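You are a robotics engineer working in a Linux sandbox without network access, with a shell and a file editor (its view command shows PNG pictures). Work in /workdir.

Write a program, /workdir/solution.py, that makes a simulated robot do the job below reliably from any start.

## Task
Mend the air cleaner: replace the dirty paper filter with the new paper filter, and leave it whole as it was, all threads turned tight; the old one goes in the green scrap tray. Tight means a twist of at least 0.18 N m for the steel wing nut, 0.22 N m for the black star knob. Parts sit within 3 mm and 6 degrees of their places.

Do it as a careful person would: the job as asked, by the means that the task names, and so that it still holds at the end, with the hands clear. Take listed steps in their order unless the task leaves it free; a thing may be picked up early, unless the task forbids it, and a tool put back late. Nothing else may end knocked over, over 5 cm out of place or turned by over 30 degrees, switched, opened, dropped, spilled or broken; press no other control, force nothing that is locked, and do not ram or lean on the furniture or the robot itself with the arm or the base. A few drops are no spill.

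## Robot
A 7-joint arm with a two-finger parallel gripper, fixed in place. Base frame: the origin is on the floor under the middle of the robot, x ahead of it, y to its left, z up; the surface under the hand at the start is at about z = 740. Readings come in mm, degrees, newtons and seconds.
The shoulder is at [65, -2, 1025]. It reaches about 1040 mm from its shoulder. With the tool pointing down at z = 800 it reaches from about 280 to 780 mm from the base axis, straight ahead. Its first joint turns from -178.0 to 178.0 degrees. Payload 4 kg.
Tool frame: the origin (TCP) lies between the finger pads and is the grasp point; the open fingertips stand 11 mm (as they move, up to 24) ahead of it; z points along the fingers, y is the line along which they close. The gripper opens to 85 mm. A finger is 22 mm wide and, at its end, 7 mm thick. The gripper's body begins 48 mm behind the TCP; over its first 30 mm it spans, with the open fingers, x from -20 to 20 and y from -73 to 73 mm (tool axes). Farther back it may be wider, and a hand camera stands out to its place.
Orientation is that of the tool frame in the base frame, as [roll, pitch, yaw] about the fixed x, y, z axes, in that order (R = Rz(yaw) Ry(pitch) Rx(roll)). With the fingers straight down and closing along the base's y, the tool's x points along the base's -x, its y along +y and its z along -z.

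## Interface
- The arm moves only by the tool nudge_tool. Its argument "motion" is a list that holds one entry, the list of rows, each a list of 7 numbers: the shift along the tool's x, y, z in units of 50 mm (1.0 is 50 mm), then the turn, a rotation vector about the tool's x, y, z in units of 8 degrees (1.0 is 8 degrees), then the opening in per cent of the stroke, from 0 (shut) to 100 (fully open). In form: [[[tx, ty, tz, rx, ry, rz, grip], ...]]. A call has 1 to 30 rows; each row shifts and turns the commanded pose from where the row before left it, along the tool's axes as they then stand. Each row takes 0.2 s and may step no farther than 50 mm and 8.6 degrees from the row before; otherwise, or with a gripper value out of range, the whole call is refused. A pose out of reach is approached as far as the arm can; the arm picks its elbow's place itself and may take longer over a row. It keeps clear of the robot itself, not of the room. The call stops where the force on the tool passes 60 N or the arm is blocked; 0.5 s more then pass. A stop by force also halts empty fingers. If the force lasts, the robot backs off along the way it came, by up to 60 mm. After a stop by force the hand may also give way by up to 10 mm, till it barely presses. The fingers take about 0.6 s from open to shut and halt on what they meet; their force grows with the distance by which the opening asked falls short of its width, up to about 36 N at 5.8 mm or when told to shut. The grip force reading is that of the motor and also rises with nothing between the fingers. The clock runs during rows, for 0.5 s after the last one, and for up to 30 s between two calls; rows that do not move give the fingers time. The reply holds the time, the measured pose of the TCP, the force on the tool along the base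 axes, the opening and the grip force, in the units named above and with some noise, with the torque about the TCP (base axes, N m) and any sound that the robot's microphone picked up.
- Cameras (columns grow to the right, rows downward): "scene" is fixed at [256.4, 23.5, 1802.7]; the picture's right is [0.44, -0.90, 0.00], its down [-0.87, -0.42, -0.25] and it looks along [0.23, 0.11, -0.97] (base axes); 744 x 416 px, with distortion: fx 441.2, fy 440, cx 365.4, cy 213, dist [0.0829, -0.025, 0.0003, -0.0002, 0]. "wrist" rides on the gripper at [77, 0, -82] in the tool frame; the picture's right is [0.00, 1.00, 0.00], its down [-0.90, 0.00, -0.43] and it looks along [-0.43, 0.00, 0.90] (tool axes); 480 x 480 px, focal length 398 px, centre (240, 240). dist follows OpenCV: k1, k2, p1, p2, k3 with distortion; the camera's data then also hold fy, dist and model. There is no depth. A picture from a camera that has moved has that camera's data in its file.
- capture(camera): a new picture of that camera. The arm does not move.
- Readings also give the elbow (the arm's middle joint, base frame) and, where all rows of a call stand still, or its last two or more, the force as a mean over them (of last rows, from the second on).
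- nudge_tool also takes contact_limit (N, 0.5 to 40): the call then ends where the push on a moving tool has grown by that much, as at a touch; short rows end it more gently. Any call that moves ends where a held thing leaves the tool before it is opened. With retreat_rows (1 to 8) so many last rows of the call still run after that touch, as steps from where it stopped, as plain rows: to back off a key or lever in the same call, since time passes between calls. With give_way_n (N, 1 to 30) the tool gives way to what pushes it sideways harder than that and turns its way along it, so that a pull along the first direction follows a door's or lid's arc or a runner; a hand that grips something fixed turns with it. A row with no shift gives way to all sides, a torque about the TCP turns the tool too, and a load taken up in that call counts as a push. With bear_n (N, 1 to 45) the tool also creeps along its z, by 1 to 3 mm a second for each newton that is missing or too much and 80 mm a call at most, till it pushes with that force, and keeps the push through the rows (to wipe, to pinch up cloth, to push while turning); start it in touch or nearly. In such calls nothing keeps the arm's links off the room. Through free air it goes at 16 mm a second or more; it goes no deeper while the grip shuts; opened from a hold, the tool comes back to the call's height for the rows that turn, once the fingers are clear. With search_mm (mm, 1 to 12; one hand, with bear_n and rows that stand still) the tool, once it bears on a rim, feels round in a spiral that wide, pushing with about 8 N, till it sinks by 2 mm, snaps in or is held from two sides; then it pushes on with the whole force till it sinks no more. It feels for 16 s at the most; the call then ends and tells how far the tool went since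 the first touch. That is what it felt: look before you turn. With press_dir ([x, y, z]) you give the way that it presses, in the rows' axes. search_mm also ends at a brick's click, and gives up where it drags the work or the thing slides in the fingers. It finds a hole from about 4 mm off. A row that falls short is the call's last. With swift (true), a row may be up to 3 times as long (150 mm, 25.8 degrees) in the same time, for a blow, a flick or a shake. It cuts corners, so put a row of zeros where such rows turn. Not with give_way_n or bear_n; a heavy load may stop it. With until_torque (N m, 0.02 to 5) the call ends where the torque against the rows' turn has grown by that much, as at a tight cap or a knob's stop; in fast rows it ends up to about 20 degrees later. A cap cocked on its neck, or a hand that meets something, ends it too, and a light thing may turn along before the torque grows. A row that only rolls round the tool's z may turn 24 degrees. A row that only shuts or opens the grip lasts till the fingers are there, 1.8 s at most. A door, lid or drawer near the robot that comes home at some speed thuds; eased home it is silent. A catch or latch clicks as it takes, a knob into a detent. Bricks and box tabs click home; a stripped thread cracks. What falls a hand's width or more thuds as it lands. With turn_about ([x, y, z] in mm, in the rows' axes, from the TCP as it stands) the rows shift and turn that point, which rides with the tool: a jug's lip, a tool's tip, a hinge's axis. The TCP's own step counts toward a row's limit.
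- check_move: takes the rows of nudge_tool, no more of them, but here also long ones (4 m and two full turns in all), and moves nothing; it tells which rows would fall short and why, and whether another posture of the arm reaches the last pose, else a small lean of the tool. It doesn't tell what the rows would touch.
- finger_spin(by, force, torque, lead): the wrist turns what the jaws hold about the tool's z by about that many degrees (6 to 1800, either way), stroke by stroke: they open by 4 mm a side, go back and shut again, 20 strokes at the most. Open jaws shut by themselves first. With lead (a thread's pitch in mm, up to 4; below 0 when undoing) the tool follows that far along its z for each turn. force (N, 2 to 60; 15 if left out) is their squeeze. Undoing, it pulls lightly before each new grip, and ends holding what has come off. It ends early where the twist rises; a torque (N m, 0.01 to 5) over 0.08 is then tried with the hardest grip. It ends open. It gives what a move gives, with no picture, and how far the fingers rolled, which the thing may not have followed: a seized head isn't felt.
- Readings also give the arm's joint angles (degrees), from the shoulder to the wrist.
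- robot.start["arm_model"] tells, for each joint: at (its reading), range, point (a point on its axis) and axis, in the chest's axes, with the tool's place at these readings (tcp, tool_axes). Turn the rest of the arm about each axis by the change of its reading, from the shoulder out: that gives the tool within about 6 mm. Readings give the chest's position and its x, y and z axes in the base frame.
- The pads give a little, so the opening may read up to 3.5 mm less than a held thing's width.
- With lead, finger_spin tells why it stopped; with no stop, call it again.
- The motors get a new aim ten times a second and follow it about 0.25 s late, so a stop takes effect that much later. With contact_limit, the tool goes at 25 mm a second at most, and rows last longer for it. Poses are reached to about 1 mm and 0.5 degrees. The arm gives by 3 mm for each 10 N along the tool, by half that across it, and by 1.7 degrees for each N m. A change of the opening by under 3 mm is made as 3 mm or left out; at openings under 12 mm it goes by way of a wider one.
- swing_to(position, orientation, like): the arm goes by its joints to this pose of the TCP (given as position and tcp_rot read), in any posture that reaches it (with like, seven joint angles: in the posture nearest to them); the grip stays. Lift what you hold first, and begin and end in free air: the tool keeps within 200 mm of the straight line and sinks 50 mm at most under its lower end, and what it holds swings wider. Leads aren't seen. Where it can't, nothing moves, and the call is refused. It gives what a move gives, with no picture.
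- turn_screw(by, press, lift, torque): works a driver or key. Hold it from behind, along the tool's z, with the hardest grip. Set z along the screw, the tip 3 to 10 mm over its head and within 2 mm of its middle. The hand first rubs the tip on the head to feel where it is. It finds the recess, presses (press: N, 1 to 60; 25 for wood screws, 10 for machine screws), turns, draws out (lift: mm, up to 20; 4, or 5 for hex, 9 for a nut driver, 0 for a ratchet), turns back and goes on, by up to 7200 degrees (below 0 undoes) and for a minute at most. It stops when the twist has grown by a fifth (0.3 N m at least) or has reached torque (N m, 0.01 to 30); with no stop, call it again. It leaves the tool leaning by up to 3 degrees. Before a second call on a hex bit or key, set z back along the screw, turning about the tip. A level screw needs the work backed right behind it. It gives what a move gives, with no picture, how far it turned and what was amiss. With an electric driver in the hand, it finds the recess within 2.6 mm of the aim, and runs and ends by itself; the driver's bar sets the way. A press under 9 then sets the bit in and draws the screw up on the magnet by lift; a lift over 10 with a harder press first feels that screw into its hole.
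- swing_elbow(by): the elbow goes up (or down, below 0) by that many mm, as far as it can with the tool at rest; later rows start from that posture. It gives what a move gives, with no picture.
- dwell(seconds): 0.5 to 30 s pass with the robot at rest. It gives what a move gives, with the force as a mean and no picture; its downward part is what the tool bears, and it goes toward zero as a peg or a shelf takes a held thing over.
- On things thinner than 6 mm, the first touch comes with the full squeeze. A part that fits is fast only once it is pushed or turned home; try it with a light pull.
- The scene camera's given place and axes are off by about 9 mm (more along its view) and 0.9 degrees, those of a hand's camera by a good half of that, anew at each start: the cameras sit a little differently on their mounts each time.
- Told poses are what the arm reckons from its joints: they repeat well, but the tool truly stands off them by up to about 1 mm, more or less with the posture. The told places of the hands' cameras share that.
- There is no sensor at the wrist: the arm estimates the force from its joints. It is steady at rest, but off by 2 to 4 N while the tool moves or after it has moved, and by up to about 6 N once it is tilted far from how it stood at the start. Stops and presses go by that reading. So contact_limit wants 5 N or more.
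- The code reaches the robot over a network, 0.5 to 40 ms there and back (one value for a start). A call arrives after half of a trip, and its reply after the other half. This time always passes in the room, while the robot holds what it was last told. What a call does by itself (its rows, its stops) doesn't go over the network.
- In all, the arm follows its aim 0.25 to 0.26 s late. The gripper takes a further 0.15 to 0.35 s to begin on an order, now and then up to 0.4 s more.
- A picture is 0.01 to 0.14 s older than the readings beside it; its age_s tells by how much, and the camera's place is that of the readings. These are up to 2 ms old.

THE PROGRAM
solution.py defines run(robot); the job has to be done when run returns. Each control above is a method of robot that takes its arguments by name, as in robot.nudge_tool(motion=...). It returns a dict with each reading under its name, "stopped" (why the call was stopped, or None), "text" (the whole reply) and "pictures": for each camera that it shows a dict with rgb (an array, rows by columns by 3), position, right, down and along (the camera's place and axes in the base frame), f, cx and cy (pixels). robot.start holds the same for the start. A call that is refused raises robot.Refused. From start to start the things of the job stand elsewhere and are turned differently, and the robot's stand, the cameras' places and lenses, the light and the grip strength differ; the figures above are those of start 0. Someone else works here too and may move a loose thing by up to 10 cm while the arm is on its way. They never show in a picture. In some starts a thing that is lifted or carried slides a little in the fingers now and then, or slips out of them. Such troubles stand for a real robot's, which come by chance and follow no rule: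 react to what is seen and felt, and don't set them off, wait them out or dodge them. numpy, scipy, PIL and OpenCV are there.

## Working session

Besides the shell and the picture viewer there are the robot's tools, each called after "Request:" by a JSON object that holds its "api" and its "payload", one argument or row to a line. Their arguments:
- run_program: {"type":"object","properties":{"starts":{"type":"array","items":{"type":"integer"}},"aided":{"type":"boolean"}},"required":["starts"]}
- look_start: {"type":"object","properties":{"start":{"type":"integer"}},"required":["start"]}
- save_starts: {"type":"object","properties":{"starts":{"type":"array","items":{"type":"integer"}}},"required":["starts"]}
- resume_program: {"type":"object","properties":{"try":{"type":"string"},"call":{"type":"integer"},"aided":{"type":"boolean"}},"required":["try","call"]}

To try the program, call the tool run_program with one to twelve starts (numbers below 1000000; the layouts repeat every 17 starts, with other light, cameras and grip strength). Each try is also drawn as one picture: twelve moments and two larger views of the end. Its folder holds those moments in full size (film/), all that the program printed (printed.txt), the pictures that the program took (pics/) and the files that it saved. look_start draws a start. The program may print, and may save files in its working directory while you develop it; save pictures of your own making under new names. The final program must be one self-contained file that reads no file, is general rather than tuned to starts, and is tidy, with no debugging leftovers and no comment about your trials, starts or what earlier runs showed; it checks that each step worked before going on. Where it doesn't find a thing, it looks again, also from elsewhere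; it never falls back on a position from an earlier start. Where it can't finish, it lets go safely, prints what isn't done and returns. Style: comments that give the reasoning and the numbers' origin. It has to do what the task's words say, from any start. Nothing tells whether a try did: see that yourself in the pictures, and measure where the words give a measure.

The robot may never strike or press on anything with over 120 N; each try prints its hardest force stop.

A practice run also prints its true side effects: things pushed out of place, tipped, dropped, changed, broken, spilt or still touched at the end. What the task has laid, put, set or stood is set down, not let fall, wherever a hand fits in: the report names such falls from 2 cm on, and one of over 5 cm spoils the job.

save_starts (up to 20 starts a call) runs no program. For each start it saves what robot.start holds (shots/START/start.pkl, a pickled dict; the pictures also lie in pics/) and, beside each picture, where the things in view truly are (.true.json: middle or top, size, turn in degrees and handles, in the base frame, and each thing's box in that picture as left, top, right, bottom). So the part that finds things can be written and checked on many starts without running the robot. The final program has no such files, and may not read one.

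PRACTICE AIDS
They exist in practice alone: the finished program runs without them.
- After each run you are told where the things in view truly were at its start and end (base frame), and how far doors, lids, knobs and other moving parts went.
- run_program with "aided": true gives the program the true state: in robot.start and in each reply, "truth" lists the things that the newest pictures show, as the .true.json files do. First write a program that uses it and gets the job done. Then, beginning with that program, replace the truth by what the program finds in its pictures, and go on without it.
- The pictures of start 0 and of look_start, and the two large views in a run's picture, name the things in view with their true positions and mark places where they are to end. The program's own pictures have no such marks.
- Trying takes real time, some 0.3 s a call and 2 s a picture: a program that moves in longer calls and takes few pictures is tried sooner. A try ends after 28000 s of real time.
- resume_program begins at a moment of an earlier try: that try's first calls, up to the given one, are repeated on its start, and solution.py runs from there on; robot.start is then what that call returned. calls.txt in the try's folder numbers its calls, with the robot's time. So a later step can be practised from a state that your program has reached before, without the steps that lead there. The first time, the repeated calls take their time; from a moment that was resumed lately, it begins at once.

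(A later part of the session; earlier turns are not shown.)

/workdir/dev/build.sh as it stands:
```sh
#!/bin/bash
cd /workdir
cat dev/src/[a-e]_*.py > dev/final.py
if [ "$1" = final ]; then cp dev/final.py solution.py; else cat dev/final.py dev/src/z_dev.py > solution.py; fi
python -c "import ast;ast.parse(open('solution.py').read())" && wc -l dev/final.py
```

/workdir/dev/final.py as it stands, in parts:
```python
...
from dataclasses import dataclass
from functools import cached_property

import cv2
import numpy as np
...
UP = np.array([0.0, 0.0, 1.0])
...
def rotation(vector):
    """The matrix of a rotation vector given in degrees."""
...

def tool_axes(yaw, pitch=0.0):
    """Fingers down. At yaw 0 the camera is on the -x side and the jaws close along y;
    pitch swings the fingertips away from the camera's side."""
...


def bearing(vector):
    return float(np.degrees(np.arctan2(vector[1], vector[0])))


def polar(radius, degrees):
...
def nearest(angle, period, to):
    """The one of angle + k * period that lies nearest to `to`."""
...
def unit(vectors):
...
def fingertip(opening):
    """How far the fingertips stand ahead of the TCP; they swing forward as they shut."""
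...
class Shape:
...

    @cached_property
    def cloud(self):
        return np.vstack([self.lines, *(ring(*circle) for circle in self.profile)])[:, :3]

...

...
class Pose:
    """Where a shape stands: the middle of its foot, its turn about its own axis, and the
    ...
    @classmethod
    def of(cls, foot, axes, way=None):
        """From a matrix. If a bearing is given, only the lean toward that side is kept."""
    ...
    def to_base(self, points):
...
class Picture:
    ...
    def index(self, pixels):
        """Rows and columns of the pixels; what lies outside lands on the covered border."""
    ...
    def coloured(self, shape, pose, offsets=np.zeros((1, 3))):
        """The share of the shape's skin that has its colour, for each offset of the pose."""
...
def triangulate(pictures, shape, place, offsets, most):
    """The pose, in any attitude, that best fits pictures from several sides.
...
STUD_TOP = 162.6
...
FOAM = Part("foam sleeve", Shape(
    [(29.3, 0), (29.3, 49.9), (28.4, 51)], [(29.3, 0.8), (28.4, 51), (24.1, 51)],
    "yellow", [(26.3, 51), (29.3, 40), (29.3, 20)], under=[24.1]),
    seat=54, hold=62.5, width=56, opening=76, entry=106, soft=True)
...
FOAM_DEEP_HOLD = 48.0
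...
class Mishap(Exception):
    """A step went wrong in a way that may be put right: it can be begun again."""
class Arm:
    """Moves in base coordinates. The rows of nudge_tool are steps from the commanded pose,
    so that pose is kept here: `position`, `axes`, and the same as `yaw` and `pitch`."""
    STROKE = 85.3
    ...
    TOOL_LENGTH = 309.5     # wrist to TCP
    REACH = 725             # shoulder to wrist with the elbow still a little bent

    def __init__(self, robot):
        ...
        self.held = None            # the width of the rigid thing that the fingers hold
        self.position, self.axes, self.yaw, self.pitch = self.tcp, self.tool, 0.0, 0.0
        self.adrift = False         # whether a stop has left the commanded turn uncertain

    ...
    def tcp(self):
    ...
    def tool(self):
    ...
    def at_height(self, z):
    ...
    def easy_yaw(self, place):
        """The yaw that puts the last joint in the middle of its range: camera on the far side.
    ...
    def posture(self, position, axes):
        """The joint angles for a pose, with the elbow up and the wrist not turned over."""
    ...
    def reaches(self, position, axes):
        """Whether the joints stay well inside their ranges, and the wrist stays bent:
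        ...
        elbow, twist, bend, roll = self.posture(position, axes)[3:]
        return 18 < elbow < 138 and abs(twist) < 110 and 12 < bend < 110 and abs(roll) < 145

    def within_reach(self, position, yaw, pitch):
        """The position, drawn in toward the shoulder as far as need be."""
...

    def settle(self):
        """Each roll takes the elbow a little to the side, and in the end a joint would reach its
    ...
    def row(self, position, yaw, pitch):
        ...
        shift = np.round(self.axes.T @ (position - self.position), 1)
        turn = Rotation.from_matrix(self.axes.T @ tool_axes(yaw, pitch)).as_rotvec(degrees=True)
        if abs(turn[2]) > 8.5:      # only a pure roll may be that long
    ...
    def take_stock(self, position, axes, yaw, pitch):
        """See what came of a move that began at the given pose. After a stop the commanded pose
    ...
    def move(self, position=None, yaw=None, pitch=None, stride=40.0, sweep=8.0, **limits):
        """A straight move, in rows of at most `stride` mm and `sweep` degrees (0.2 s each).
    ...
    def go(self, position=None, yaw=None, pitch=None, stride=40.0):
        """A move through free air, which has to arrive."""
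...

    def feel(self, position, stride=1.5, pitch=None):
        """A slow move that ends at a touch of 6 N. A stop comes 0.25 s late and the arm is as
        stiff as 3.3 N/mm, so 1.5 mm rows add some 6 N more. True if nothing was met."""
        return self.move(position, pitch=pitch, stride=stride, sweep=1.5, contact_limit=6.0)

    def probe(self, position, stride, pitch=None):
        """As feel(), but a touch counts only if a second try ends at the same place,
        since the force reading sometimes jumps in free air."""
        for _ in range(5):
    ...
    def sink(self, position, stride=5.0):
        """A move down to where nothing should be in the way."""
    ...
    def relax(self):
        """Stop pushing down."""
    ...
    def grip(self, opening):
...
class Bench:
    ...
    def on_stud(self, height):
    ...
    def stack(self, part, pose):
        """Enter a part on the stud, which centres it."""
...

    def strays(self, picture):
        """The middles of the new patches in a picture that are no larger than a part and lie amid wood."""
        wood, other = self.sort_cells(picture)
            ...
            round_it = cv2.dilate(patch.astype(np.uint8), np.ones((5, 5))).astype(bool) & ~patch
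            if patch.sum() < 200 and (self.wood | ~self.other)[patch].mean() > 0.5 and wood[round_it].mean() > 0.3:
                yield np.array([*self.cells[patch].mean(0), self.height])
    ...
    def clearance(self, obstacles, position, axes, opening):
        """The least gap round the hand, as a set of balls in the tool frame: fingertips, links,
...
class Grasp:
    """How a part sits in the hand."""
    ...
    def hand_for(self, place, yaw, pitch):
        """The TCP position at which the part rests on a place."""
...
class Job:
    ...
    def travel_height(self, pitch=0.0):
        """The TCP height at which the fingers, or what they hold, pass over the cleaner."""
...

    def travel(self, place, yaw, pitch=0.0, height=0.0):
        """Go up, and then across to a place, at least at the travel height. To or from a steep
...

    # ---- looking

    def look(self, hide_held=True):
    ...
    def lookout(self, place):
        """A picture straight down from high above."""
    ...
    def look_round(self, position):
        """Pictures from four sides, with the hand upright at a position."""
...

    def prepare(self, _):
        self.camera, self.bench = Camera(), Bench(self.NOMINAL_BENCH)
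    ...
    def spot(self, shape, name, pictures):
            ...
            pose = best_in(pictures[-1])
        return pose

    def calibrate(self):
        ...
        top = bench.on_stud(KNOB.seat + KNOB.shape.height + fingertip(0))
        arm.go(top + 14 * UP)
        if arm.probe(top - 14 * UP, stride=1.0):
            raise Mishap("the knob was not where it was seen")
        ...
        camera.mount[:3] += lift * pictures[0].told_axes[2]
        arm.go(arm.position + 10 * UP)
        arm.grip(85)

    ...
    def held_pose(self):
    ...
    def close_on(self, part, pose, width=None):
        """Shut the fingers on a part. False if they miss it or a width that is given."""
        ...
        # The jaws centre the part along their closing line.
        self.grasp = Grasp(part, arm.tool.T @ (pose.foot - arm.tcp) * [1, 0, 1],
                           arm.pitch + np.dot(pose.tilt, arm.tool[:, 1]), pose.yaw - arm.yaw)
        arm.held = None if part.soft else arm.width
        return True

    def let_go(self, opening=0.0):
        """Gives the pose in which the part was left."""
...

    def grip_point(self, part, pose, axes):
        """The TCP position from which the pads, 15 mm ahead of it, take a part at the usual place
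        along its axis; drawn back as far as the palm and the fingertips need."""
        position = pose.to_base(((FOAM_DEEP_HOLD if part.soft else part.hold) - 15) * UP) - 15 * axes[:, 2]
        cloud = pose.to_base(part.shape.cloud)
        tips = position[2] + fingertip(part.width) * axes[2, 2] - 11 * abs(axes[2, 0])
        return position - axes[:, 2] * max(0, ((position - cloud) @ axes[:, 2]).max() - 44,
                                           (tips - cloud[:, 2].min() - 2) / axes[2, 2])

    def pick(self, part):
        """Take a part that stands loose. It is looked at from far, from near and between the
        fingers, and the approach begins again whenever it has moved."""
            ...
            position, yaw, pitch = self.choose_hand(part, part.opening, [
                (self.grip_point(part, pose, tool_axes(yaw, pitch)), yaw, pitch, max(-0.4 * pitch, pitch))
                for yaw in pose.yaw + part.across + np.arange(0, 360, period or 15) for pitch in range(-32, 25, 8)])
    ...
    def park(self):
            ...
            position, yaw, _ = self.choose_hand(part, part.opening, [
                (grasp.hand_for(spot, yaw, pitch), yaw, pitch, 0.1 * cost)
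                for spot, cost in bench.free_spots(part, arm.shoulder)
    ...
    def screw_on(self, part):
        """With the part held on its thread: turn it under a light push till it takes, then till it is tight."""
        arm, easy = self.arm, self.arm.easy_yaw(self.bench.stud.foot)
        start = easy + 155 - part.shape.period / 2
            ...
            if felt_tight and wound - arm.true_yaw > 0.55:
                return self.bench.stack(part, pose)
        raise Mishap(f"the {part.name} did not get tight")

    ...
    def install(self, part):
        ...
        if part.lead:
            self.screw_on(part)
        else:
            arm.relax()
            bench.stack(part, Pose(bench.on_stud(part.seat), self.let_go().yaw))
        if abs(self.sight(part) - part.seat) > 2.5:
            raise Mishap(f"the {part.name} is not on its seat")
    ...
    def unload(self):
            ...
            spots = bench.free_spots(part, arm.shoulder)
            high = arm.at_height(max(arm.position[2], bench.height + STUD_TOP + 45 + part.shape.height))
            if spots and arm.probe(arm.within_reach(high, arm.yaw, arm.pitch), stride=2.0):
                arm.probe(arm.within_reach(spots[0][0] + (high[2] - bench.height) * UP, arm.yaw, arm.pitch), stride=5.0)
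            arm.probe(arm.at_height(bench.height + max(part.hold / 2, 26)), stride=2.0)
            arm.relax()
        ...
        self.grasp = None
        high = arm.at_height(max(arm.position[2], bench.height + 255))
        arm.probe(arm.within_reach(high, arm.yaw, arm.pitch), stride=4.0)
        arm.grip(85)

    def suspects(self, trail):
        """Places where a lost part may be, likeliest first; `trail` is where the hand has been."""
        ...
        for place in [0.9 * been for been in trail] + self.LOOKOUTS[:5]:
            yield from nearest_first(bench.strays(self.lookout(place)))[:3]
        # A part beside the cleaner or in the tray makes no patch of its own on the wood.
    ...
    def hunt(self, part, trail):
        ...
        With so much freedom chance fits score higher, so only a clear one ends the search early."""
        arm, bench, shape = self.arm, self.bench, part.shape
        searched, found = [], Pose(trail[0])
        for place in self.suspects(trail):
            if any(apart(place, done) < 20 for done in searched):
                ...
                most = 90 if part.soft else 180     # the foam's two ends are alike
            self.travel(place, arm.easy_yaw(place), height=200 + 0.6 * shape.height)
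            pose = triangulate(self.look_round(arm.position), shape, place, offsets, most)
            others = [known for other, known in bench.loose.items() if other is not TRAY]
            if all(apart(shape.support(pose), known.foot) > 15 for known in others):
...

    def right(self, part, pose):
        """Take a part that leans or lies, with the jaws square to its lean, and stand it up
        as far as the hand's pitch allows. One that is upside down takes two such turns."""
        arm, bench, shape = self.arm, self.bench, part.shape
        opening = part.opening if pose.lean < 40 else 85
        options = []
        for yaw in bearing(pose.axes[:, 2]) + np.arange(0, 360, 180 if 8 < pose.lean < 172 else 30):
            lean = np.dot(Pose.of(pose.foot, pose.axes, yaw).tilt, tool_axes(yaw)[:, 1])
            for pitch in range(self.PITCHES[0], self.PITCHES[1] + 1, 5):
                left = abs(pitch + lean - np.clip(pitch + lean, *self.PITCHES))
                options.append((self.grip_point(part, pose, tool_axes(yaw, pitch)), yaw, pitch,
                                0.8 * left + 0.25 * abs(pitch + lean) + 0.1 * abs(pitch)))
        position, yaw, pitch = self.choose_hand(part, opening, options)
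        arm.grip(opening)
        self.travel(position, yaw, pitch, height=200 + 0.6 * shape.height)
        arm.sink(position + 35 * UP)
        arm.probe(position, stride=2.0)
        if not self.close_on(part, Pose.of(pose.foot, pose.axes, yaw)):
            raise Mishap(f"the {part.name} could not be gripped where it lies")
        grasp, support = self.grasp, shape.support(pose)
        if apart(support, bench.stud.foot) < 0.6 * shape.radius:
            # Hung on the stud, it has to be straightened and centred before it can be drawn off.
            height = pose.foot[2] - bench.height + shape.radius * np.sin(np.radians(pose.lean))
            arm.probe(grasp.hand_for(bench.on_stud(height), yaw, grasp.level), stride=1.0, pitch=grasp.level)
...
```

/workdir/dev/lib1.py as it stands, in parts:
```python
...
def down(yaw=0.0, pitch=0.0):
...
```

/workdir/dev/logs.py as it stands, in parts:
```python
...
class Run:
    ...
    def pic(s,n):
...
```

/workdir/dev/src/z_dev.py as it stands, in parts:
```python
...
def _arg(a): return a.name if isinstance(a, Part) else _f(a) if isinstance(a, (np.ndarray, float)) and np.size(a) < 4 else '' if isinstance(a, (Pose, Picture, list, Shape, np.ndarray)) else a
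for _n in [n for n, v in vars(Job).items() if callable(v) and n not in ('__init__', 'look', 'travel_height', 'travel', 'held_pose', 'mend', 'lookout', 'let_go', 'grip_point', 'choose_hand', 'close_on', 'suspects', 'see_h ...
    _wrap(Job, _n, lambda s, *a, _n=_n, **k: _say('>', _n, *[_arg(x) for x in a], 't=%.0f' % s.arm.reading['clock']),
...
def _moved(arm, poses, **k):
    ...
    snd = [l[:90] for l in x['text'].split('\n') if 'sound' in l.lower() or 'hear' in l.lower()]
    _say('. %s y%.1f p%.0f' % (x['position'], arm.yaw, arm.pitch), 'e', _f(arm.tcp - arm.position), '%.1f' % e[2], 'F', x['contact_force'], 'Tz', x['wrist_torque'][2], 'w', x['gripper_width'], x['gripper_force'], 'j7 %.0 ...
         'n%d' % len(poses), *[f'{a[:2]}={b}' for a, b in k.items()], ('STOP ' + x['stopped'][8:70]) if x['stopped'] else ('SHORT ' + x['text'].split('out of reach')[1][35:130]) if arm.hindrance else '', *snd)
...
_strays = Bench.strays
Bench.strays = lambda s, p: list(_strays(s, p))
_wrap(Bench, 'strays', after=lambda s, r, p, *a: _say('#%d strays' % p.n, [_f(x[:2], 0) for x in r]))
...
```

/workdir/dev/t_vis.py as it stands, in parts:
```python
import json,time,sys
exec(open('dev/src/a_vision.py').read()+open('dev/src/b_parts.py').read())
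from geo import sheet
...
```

```bash
cd /workdir; python - <<'EOF'
def sub(p, *pairs):
    s=open(p).read()
    for a,b in pairs:
        assert s.count(a)==1,(p,a,s.count(a))
        s=s.replace(a,b)
    open(p,'w').write(s)
def between(p,a,b):
    s=open(p).read(); return s[s.index(a):s.index(b)]
V,A,B,J=['dev/src/'+n+'.py' for n in ('a_vision','c_arm','d_bench','e_job')]
sub(V,(between(V,"def tool_axes","def bearing"),'''def tool_axes(yaw, pitch=0.0, bank=0.0):
    """Fingers down. At yaw 0 the camera is on the -x side and the jaws close along y;
    pitch swings the fingertips away from the camera's side, bank swings them sideways."""
    return Rotation.from_euler("ZXY", [yaw, bank, -pitch], degrees=True).as_matrix() @ np.diag([-1.0, 1.0, -1.0])


'''),
(between(V,"    def of(cls","    @cached_property\n    def axes"),'''    def of(cls, foot, axes):
        tilt = np.array([*polar(bearing((axes[2, 2], np.hypot(*axes[:2, 2]))), bearing(axes[:, 2]) + 90), 0])
        return cls(foot, bearing(rotation(tilt).T @ axes[:, 0]), tilt)

'''))
sub(A,('''so that pose is kept here: `position`, `axes`, and the same as `yaw` and `pitch`."""''','''so that pose is kept here: `position`, `axes`, and the same as `yaw`, `pitch` and `bank`."""'''),
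('''        self.position, self.axes, self.yaw, self.pitch = self.tcp, self.tool, 0.0, 0.0
''','''        self.position, self.axes = self.tcp, self.tool
        self.yaw = self.pitch = self.bank = 0.0
'''),
(between(A,"    def within_reach","    def settle"),'''    def within_reach(self, position, axes):
        """The position, drawn in toward the robot as far as need be."""
        span = position - self.TOOL_LENGTH * axes[:, 2] - self.shoulder
        excess = np.hypot(*span[:2]) - np.sqrt(self.REACH ** 2 - span[2] ** 2)
        return position - max(excess, 0) * unit(span * [1, 1, 0])

    def raised(self, z):
        """The nearest place to the present one that is at least at a height."""
        return self.within_reach(self.at_height(max(self.position[2], z)), self.axes)

    def swing(self, position, yaw, pitch, bank=0.0):
        """Go to a pose by the joints, ending in the plain posture. The tool may sag by 50 mm on the way."""
        origin, axes = (self.position, self.axes, self.yaw, self.pitch), tool_axes(yaw, pitch, bank)
        angles = Rotation.from_matrix(axes).as_euler("xyz", degrees=True)
        try:
            self.reading = self.robot.swing_to(position=position.tolist(), orientation=angles.tolist(),
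                                               like=self.posture(position, axes).tolist())
        except self.robot.Refused as refusal:
            raise Mishap(f"a swing was refused: {refusal}") from refusal
        self.position, self.axes, self.yaw, self.pitch, self.bank = position, axes, yaw, pitch, bank
        self.adrift = False
        if self.take_stock(*origin):
            raise Mishap(f"a swing did not arrive: {self.hindrance}")

'''),
("self.axes.T @ tool_axes(yaw, pitch)).as_rotvec","self.axes.T @ tool_axes(yaw, pitch, self.bank)).as_rotvec"),
(between(A,"    def feel","    def probe"),'''    def feel(self, position, stride=1.5, pitch=None):
        """A slow move that ends at a touch of 6 N. A stop comes 0.25 s late and the arm is as
        stiff as 3.3 N/mm, so 1.5 mm rows add some 6 N more. True if nothing was met. Stretched
        out, the arm reads forces too low; a touch then shows as the tool lagging behind."""
        arrived = self.move(position, pitch=pitch, stride=stride, sweep=1.5, contact_limit=6.0)
        return arrived and np.linalg.norm(self.tcp - position) < 3

'''),
("REACH = 725 ","REACH = 728 "),("return 18 < elbow < 138","return 15 < elbow < 138"))
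sub(B,('''    def strays(self, picture):
        """The middles of the new patches in a picture that are no larger than a part and lie amid wood."""''','''    def strays(self, picture, shape):
        """The middles of the new patches in a picture that lie amid wood and could be the shape:
        from a third of its foot's area to four times the largest part's."""
        least = (shape.profile[0, 0] / self.CELL) ** 2'''),
('''            if patch.sum() < 200 and (self.wood | ~self.other)[patch].mean() > 0.5 and wood[round_it].mean() > 0.3:''',
'''            new = (self.wood | ~self.other)[patch].mean() > 0.5
            if new and least < patch.sum() < 300 and wood[round_it].mean() > 0.3:'''))
sub(J,(between(J,"    def travel(self","    # ---- looking"),'''    def travel(self, place, yaw, pitch=0.0, bank=0.0, height=0.0):
        """Go up, and then across to a place, at least at the travel height. To or from a steep
        slant, a straight move could turn the wrist over, so the arm swings, with room to sag."""
        arm = self.arm
        steep = bool(max(abs(pitch), abs(arm.pitch)) > 33 or bank or arm.bank)
        safe = self.travel_height(pitch) + 50 * steep
        if arm.position[2] < safe - 1:
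            arm.go(arm.raised(safe), stride=25)
            self.check_foam()
        position = np.array([*place[:2], max(safe, self.bench.height + height)])
        position = arm.within_reach(position, tool_axes(yaw, pitch, bank))
        if steep:
            arm.swing(position, yaw, pitch, bank)
        else:
            arm.settle()
            arm.go(position, yaw, pitch, stride=25 if self.grasp else 40)
        self.check_foam()

    def choose_hand(self, part, opening, options):
        """Of options (cost, position, yaw, pitch and perhaps bank), the one that leaves the hand
        most room for its cost. The hand must be able to come straight down over the part."""
        arm, bench, choices = self.arm, self.bench, []
        obstacles = bench.obstacles(part)
        for cost, position, yaw, *slant in options:
            easy, axes = arm.easy_yaw(position), tool_axes(yaw, *slant)
            yaw = nearest(yaw, 360, easy)
            above = position + (part.shape.height + 20) * way_out(axes)
            if arm.reaches(above, axes) and arm.reaches(position, axes):
                gap = bench.clearance(obstacles, position, axes, opening)
                choices.append((cost + 0.03 * abs(yaw - easy) - min(gap, 20, 10 * gap), position, yaw, *slant))
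        if not choices:
            raise Mishap(f"the hand has no place in reach for the {part.name}")
        return min(choices, key=lambda choice: choice[0])[1:]

'''),
('''    def prepare(self, _):''','''    def look_at(self, place, height):
        """Pictures of a place on the bench from four sides. Where the upright hand cannot
        get over it, it points there from four sides that are all toward the robot."""
        easy, pictures = self.arm.easy_yaw(place), []
        if self.arm.reaches(place + height * UP, tool_axes(easy)):
            self.travel(place, easy, height=height)
            return self.look_round(self.arm.position)
        for yaw in easy + np.array([60, 20, -20, -60]):
            self.travel(place[:2] + polar(height * np.tan(np.radians(32)), yaw), yaw, -32.0, height=height)
            pictures.append(self.look())
        return pictures

    def prepare(self, _):'''),
("        arm.go(top + 14 * UP)\n        if arm.probe(top - 14 * UP, stride=1.0):","        arm.go(top + 16 * UP)\n        if arm.probe(top - 22 * UP, stride=1.0):"),
("        arm.go(arm.position + 10 * UP)\n        arm.grip(85)","        arm.go(arm.at_height(arm.tcp[2] + 10))\n        arm.grip(85)"),
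('''        self.grasp = Grasp(part, arm.tool.T @ (pose.foot - arm.tcp) * [1, 0, 1],
                           arm.pitch + np.dot(pose.tilt, arm.tool[:, 1]), pose.yaw - arm.yaw)
''','''        offset, axes = arm.tool.T @ (pose.foot - arm.tcp) * [1, 0, 1], arm.axes.T @ pose.axes
        level = bearing((-axes[2, 2], -axes[0, 2]))
        self.grasp = Grasp(part, offset, level, bearing(tool_axes(0.0, level) @ axes[:, 0]))
'''),
('''    def let_go(self''','''    def check_foam(self):
        """The fingers cannot tell whether they still hold the nipped foam, but the camera can."""
        if self.grasp and self.grasp.part.soft:
            if self.look(hide_held=False).coloured(FOAM.shape, self.held_pose())[0] < 0.35:
                self.grasp = None
                raise Mishap("it slipped from the fingers")

    def let_go(self'''),
(between(J,"    def grip_point","    def pick"),'''    def grip_point(self, part, pose, axes):
        """The TCP position from which the middle of the pads takes a part at the usual place
        along its axis; drawn back as far as the palm and the fingertips need."""
        tip = fingertip(part.width)
        position = pose.to_base(((FOAM_DEEP_HOLD if part.soft else part.hold) - tip + 8) * UP) - (tip - 8) * axes[:, 2]
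        cloud = pose.to_base(part.shape.cloud)
        lowest = position[2] - abs(axes[2]) @ [11, part.opening / 2 + 7, tip]
        return position - axes[:, 2] * max(0, ((position - cloud) @ axes[:, 2]).max() - 44,
                                           (lowest - cloud[:, 2].min() - 2) / axes[2, 2])

'''),
("(self.grip_point(part, pose, tool_axes(yaw, pitch)), yaw, pitch, max(-0.4 * pitch, pitch))","(max(-0.4 * pitch, pitch), self.grip_point(part, pose, tool_axes(yaw, pitch)), yaw, pitch)"),
("(grasp.hand_for(spot, yaw, pitch), yaw, pitch, 0.1 * cost)","(0.1 * cost, grasp.hand_for(spot, yaw, pitch), yaw, pitch)"),
('''                return self.bench.stack(part, pose)
        raise Mishap(f"the {part.name} did not get tight")''','''                return pose
        raise Mishap(f"the {part.name} did not get tight")'''),
('''        """With the part held on its thread: turn it under a light push till it takes, then till it is tight."""''','''        """With the part held on its thread: turn it under a light push till it takes, then till
        it is tight. Gives the pose in which it was left."""'''),
('''            self.screw_on(part)
        else:
            arm.relax()
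            bench.stack(part, Pose(bench.on_stud(part.seat), self.let_go().yaw))
''','''            left = self.screw_on(part)
        else:
            arm.relax()
            left = self.let_go()
        bench.stack(part, Pose(bench.on_stud(part.seat), left.yaw))
'''),
(between(J,"            high = arm.at_height(max(arm.position[2], bench.height + STUD_TOP","            arm.probe(arm.at_height(bench.height + max(part.hold"),'''            if spots and arm.probe(arm.raised(bench.height + STUD_TOP + 45 + part.shape.height), stride=2.0):
                arm.probe(arm.within_reach(np.array([*spots[0][0][:2], arm.position[2]]), arm.axes), stride=5.0)
'''),
('''        high = arm.at_height(max(arm.position[2], bench.height + 255))
        arm.probe(arm.within_reach(high, arm.yaw, arm.pitch), stride=4.0)
''','''        if arm.bank:
            arm.probe(arm.position + 60 * way_out(arm.axes), stride=4.0)
        arm.probe(arm.raised(bench.height + 255), stride=4.0)
'''),
("    def suspects(self, trail):","    def suspects(self, shape, trail):"),
("bench.strays(self.lookout(place)))[:3]","bench.strays(self.lookout(place), shape))[:3]"),
("self.suspects(trail):","self.suspects(shape, trail):"),
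("        arm, bench, shape = self.arm, self.bench, part.shape\n        searched","        bench, shape = self.bench, part.shape\n        searched"),
('''            self.travel(place, arm.easy_yaw(place), height=200 + 0.6 * shape.height)
            pose = triangulate(self.look_round(arm.position), shape, place, offsets, most)
''','''            pose = triangulate(self.look_at(place, 215 + 0.3 * shape.height), shape, place, offsets, most)
'''),
(between(J,"    def right(self","        grasp, support = self.grasp"),'''    def right(self, part, pose):
        """Take a part that leans or lies, with the jaws square to its lean, and stand it up
        as far as the hand's pitch allows. One that is upside down takes two such turns.
        A round one that lies may be taken with the hand banked about it, for a longer reach."""
        arm, bench, shape = self.arm, self.bench, part.shape
        opening = part.opening if pose.lean < 120 else 85
        yaws = bearing(pose.axes[:, 2]) + np.arange(0, 360, 180 if 8 < pose.lean < 172 else 30)
        banks = (0, -20, 20, -35, 35) if abs(pose.lean - 90) < 15 and not shape.period else (0,)
        options = []
        for yaw, pitch, bank in product(yaws, range(self.PITCHES[0], self.PITCHES[1] + 1, 5), banks):
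            level = pitch + bearing((pose.axes[2, 2], pose.axes[:2, 2] @ polar(1, yaw)))
            left = abs(level - np.clip(level, *self.PITCHES))
            cost = 0.8 * left + 0.25 * abs(level) + 0.1 * abs(pitch) + 0.5 * abs(bank)
            options.append((cost, self.grip_point(part, pose, tool_axes(yaw, pitch, bank)), yaw, pitch, bank))
        position, yaw, pitch, bank = self.choose_hand(part, opening, options)
        back = way_out(tool_axes(yaw, pitch, bank))
        arm.grip(opening)
        self.travel(position + 200 * back, yaw, pitch, bank, height=200 + 0.6 * shape.height)
        arm.sink(position + (shape.height + 20) * back)
        arm.probe(position, stride=2.5)
        if not self.close_on(part, pose):
            raise Mishap(f"the {part.name} could not be gripped where it lies")
'''))
sub(V,('''def bearing(vector):''','''def way_out(axes):
    """The steepest way up on which the open fingers clear what is between them."""
    return unit(UP - axes[2, 1] * axes[:, 1])


def bearing(vector):'''),("from functools import cached_property\n","from functools import cached_property\nfrom itertools import product\n"))
sub('dev/src/z_dev.py',("Bench.strays = lambda s, p: list(_strays(s, p))","Bench.strays = lambda s, p, q: list(_strays(s, p, q))"),("'see_held', 'look_round')","'see_held', 'look_round', 'look_at', 'check_foam')"),("y%.1f p%.0f' % (x['position'], arm.yaw, arm.pitch)","y%.1f p%.0f%s' % (x['position'], arm.yaw, arm.pitch, ' b%d' % arm.bank if arm.bank else '')"))
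EOF
dev/build.sh; grep -n "within_reach" dev/final.py; cd dev; cat > t_tmp.py <<'EOF'
from logs import *
# close_on formulas
for yaw,pitch,bank in ((-150,0,0),(-150,-20,0),(-100,-55,0),(-100,10,30)):
    for pose in (F.Pose(np.zeros(3),33.),F.Pose(np.zeros(3),33.,(*F.polar(90,yaw+90),0)),F.Pose(np.zeros(3),33.,(*F.polar(17,yaw-90),0))):
        T=F.tool_axes(yaw,pitch,bank); ax=T.T@pose.axes; level=F.bearing((-ax[2,2],-ax[0,2])); turn=F.bearing(F.tool_axes(0,level)@ax[:,0])
        g=F.Grasp(F.COVER,np.zeros(3),level,turn); q=g.pose(np.zeros(3),yaw,pitch)
        print(yaw,pitch,bank,'level %.1f'%level,'old %.1f'%(pitch+np.dot(pose.tilt,T[:,1])),'opt %.1f'%(pitch+F.bearing((pose.axes[2,2],pose.axes[:2,2]@F.polar(1,yaw)))),'err',np.abs(q.axes-pose.axes).max().round(3),'axis',np.abs(q.axes-pose.axes)[:,2].max().round(3))
for d in sorted(glob.glob('/workdir/runs/023_start*')):
    R=Run(23,int(d.split('start')[1])); out=[]
    for n,r in enumerate(R.L['pics']):
        if r['grasp'] and r['grasp'][0]=='FOAM':
            p=R.pic(n); g=F.Grasp(F.FOAM,r['grasp'][1],r['grasp'][3],r['grasp'][2]); yaw=F.bearing(p.tool[:,1])-90
            out.append([round(float(p.coloured(F.FOAM.shape,F.Pose(g.pose(p.tcp,yaw,0).foot+z*F.UP))[0]),2) for z in (0,6,14,-8)])
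    print(d[-7:],out)
EOF
python t_tmp.py
```

```text
1628 dev/final.py
677:    def within_reach(self, position, axes):
685:        return self.within_reach(self.at_height(max(self.position[2], z)), self.axes)
995:        position = arm.within_reach(position, tool_axes(yaw, pitch, bank))
1501:                arm.probe(arm.within_reach(np.array([*spots[0][0][:2], arm.position[2]]), arm.axes), stride=5.0)
-150 0 0 level -0.0 old 0.0 opt 0.0 err 0.0 axis 0.0
-150 0 0 level 90.0 old 90.0 opt 90.0 err 0.0 axis 0.0
-150 0 0 level -17.0 old -17.0 opt -17.0 err 0.0 axis 0.0
-150 -20 0 level -20.0 old -20.0 opt -20.0 err 0.0 axis 0.0
-150 -20 0 level 70.0 old 70.0 opt 70.0 err 0.0 axis 0.0
-150 -20 0 level -37.0 old -37.0 opt -37.0 err 0.0 axis 0.0
-100 -55 0 level -55.0 old -55.0 opt -55.0 err 0.0 axis 0.0
-100 -55 0 level 35.0 old 35.0 opt 35.0 err 0.0 axis 0.0
-100 -55 0 level -72.0 old -72.0 opt -72.0 err 0.0 axis 0.0
-100 10 30 level 10.0 old 10.0 opt 10.0 err 0.059 axis 0.0
-100 10 30 level 100.0 old 87.9 opt 100.0 err 0.457 axis 0.0
-100 10 30 level -9.4 old -4.7 opt -7.0 err 0.176 axis 0.04
start18 [[0.84, 0.45, 0.51, 0.88]]
start21 [[0.85, 0.62, 0.49, 0.94]]
start23 [[0.88, 0.62, 0.53, 0.94]]
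start26 [[0.88, 0.52, 0.52, 0.91]]
start28 [[0.85, 0.54, 0.56, 0.91]]
start30 [[0.86, 0.54, 0.51, 0.91]]
start31 [[0.9, 0.56, 0.54, 0.94]]
start32 [[0.88, 0.53, 0.6, 0.92]]
start33 [[0.85, 0.57, 0.58, 0.94]]
start34 [[0.9, 0.53, 0.54, 0.97]]
start36 [[0.86, 0.6, 0.56, 0.94]]
start37 [[0.05, 0.06, 0.08, 0.03], [0.92, 0.6, 0.6, 1.0]]
```

```bash
cd /workdir && ls dev dev/src && wc -l dev/src/* && cat dev/build.sh && cat dev/x_drop.py
```

```text
dev:
build.sh
col.py
dims.py
dims2.py
dims3.py
dims4.py
drift.py
final.py
geo.py
insp.py
lib0.py
lib1.py
logs.py
mont.py
p.json
p2.json
pic.sh
show.sh
slides.py
src
src_018
sum.py
t_foam.py
t_lab.py
t_reg.py
t_tmp.py
t_vis.py
tail.sh
x_drop.py
x_foam.py
x_round.py
zoom.py

dev/src:
a_vision.py
b_parts.py
c_arm.py
d_bench.py
e_job.py
z_dev.py
  543 dev/src/a_vision.py
   59 dev/src/b_parts.py
  204 dev/src/c_arm.py
  126 dev/src/d_bench.py
  696 dev/src/e_job.py
  101 dev/src/z_dev.py
 1729 total
#!/bin/bash
cd /workdir
cat dev/src/[a-e]_*.py > dev/final.py
if [ "$1" = final ]; then cp dev/final.py solution.py; else cat dev/final.py dev/src/z_dev.py > solution.py; fi
python -c "import ast;ast.parse(open('solution.py').read())" && wc -l dev/final.py

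import random
_P, _CAP = 0.4, 6000
class _Dropper:
    def __init__(s, robot):
        s.robot, s.start, s.Refused = robot, robot.start, robot.Refused
        s.rng = random.Random(int(sum(robot.start['position']) * 10) + _SEED); s.g = None; s.left = 1e9; s.count = 0
    def __getattr__(s, n): return getattr(s.robot, n)
    def nudge_tool(s, motion, **k):
        job = LOG.get('job'); g = job and job.grasp; rows = motion[0]
        if g is not s.g:
            s.g = g; s.left = s.rng.uniform(30, 480) if g and s.rng.random() < _P and s.count < 6 and g.part.name in _PARTS else 1e9
        for i, r in enumerate(rows):
            s.left -= 50 * np.linalg.norm(r[:3])
            if s.left < 0:
                s.left = 1e9; s.count += 1
                wide = min(100, 100 * (job.arm.width + 14) / 85.3)
                k = {a: b for a, b in k.items() if a != 'contact_limit' or True}
                cut = rows[:max(i - 1, 0)] + [q[:6] + [wide] for q in rows[max(i - 1, 0):i + 2]]
                s.robot.nudge_tool(motion=[cut], **k)
                s.robot.nudge_tool(motion=[[[0] * 6 + [wide]] * 2])
                x = s.robot.nudge_tool(motion=[[[0] * 6 + [r[6]]]])
                x['stopped'] = 'stopped in row 1: the held thing left the tool; the commanded pose is now the measured one'
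                print('DROP', g.part.name, x['position'], [(t['centre'], t['foot_top_z'][0], t['tilt']) for t in x.get('truth') or [] if 'centre' in t and _TRUTH[_name(g.part.shape)] in t['name']])
                return x
        return s.robot.nudge_tool(motion=motion, **k)
_run2 = run
def run(robot): _run2(_Dropper(robot))
_SEED = 0
_PARTS = [p.name for p in (DIRTY, NEW, *STACK)]
```

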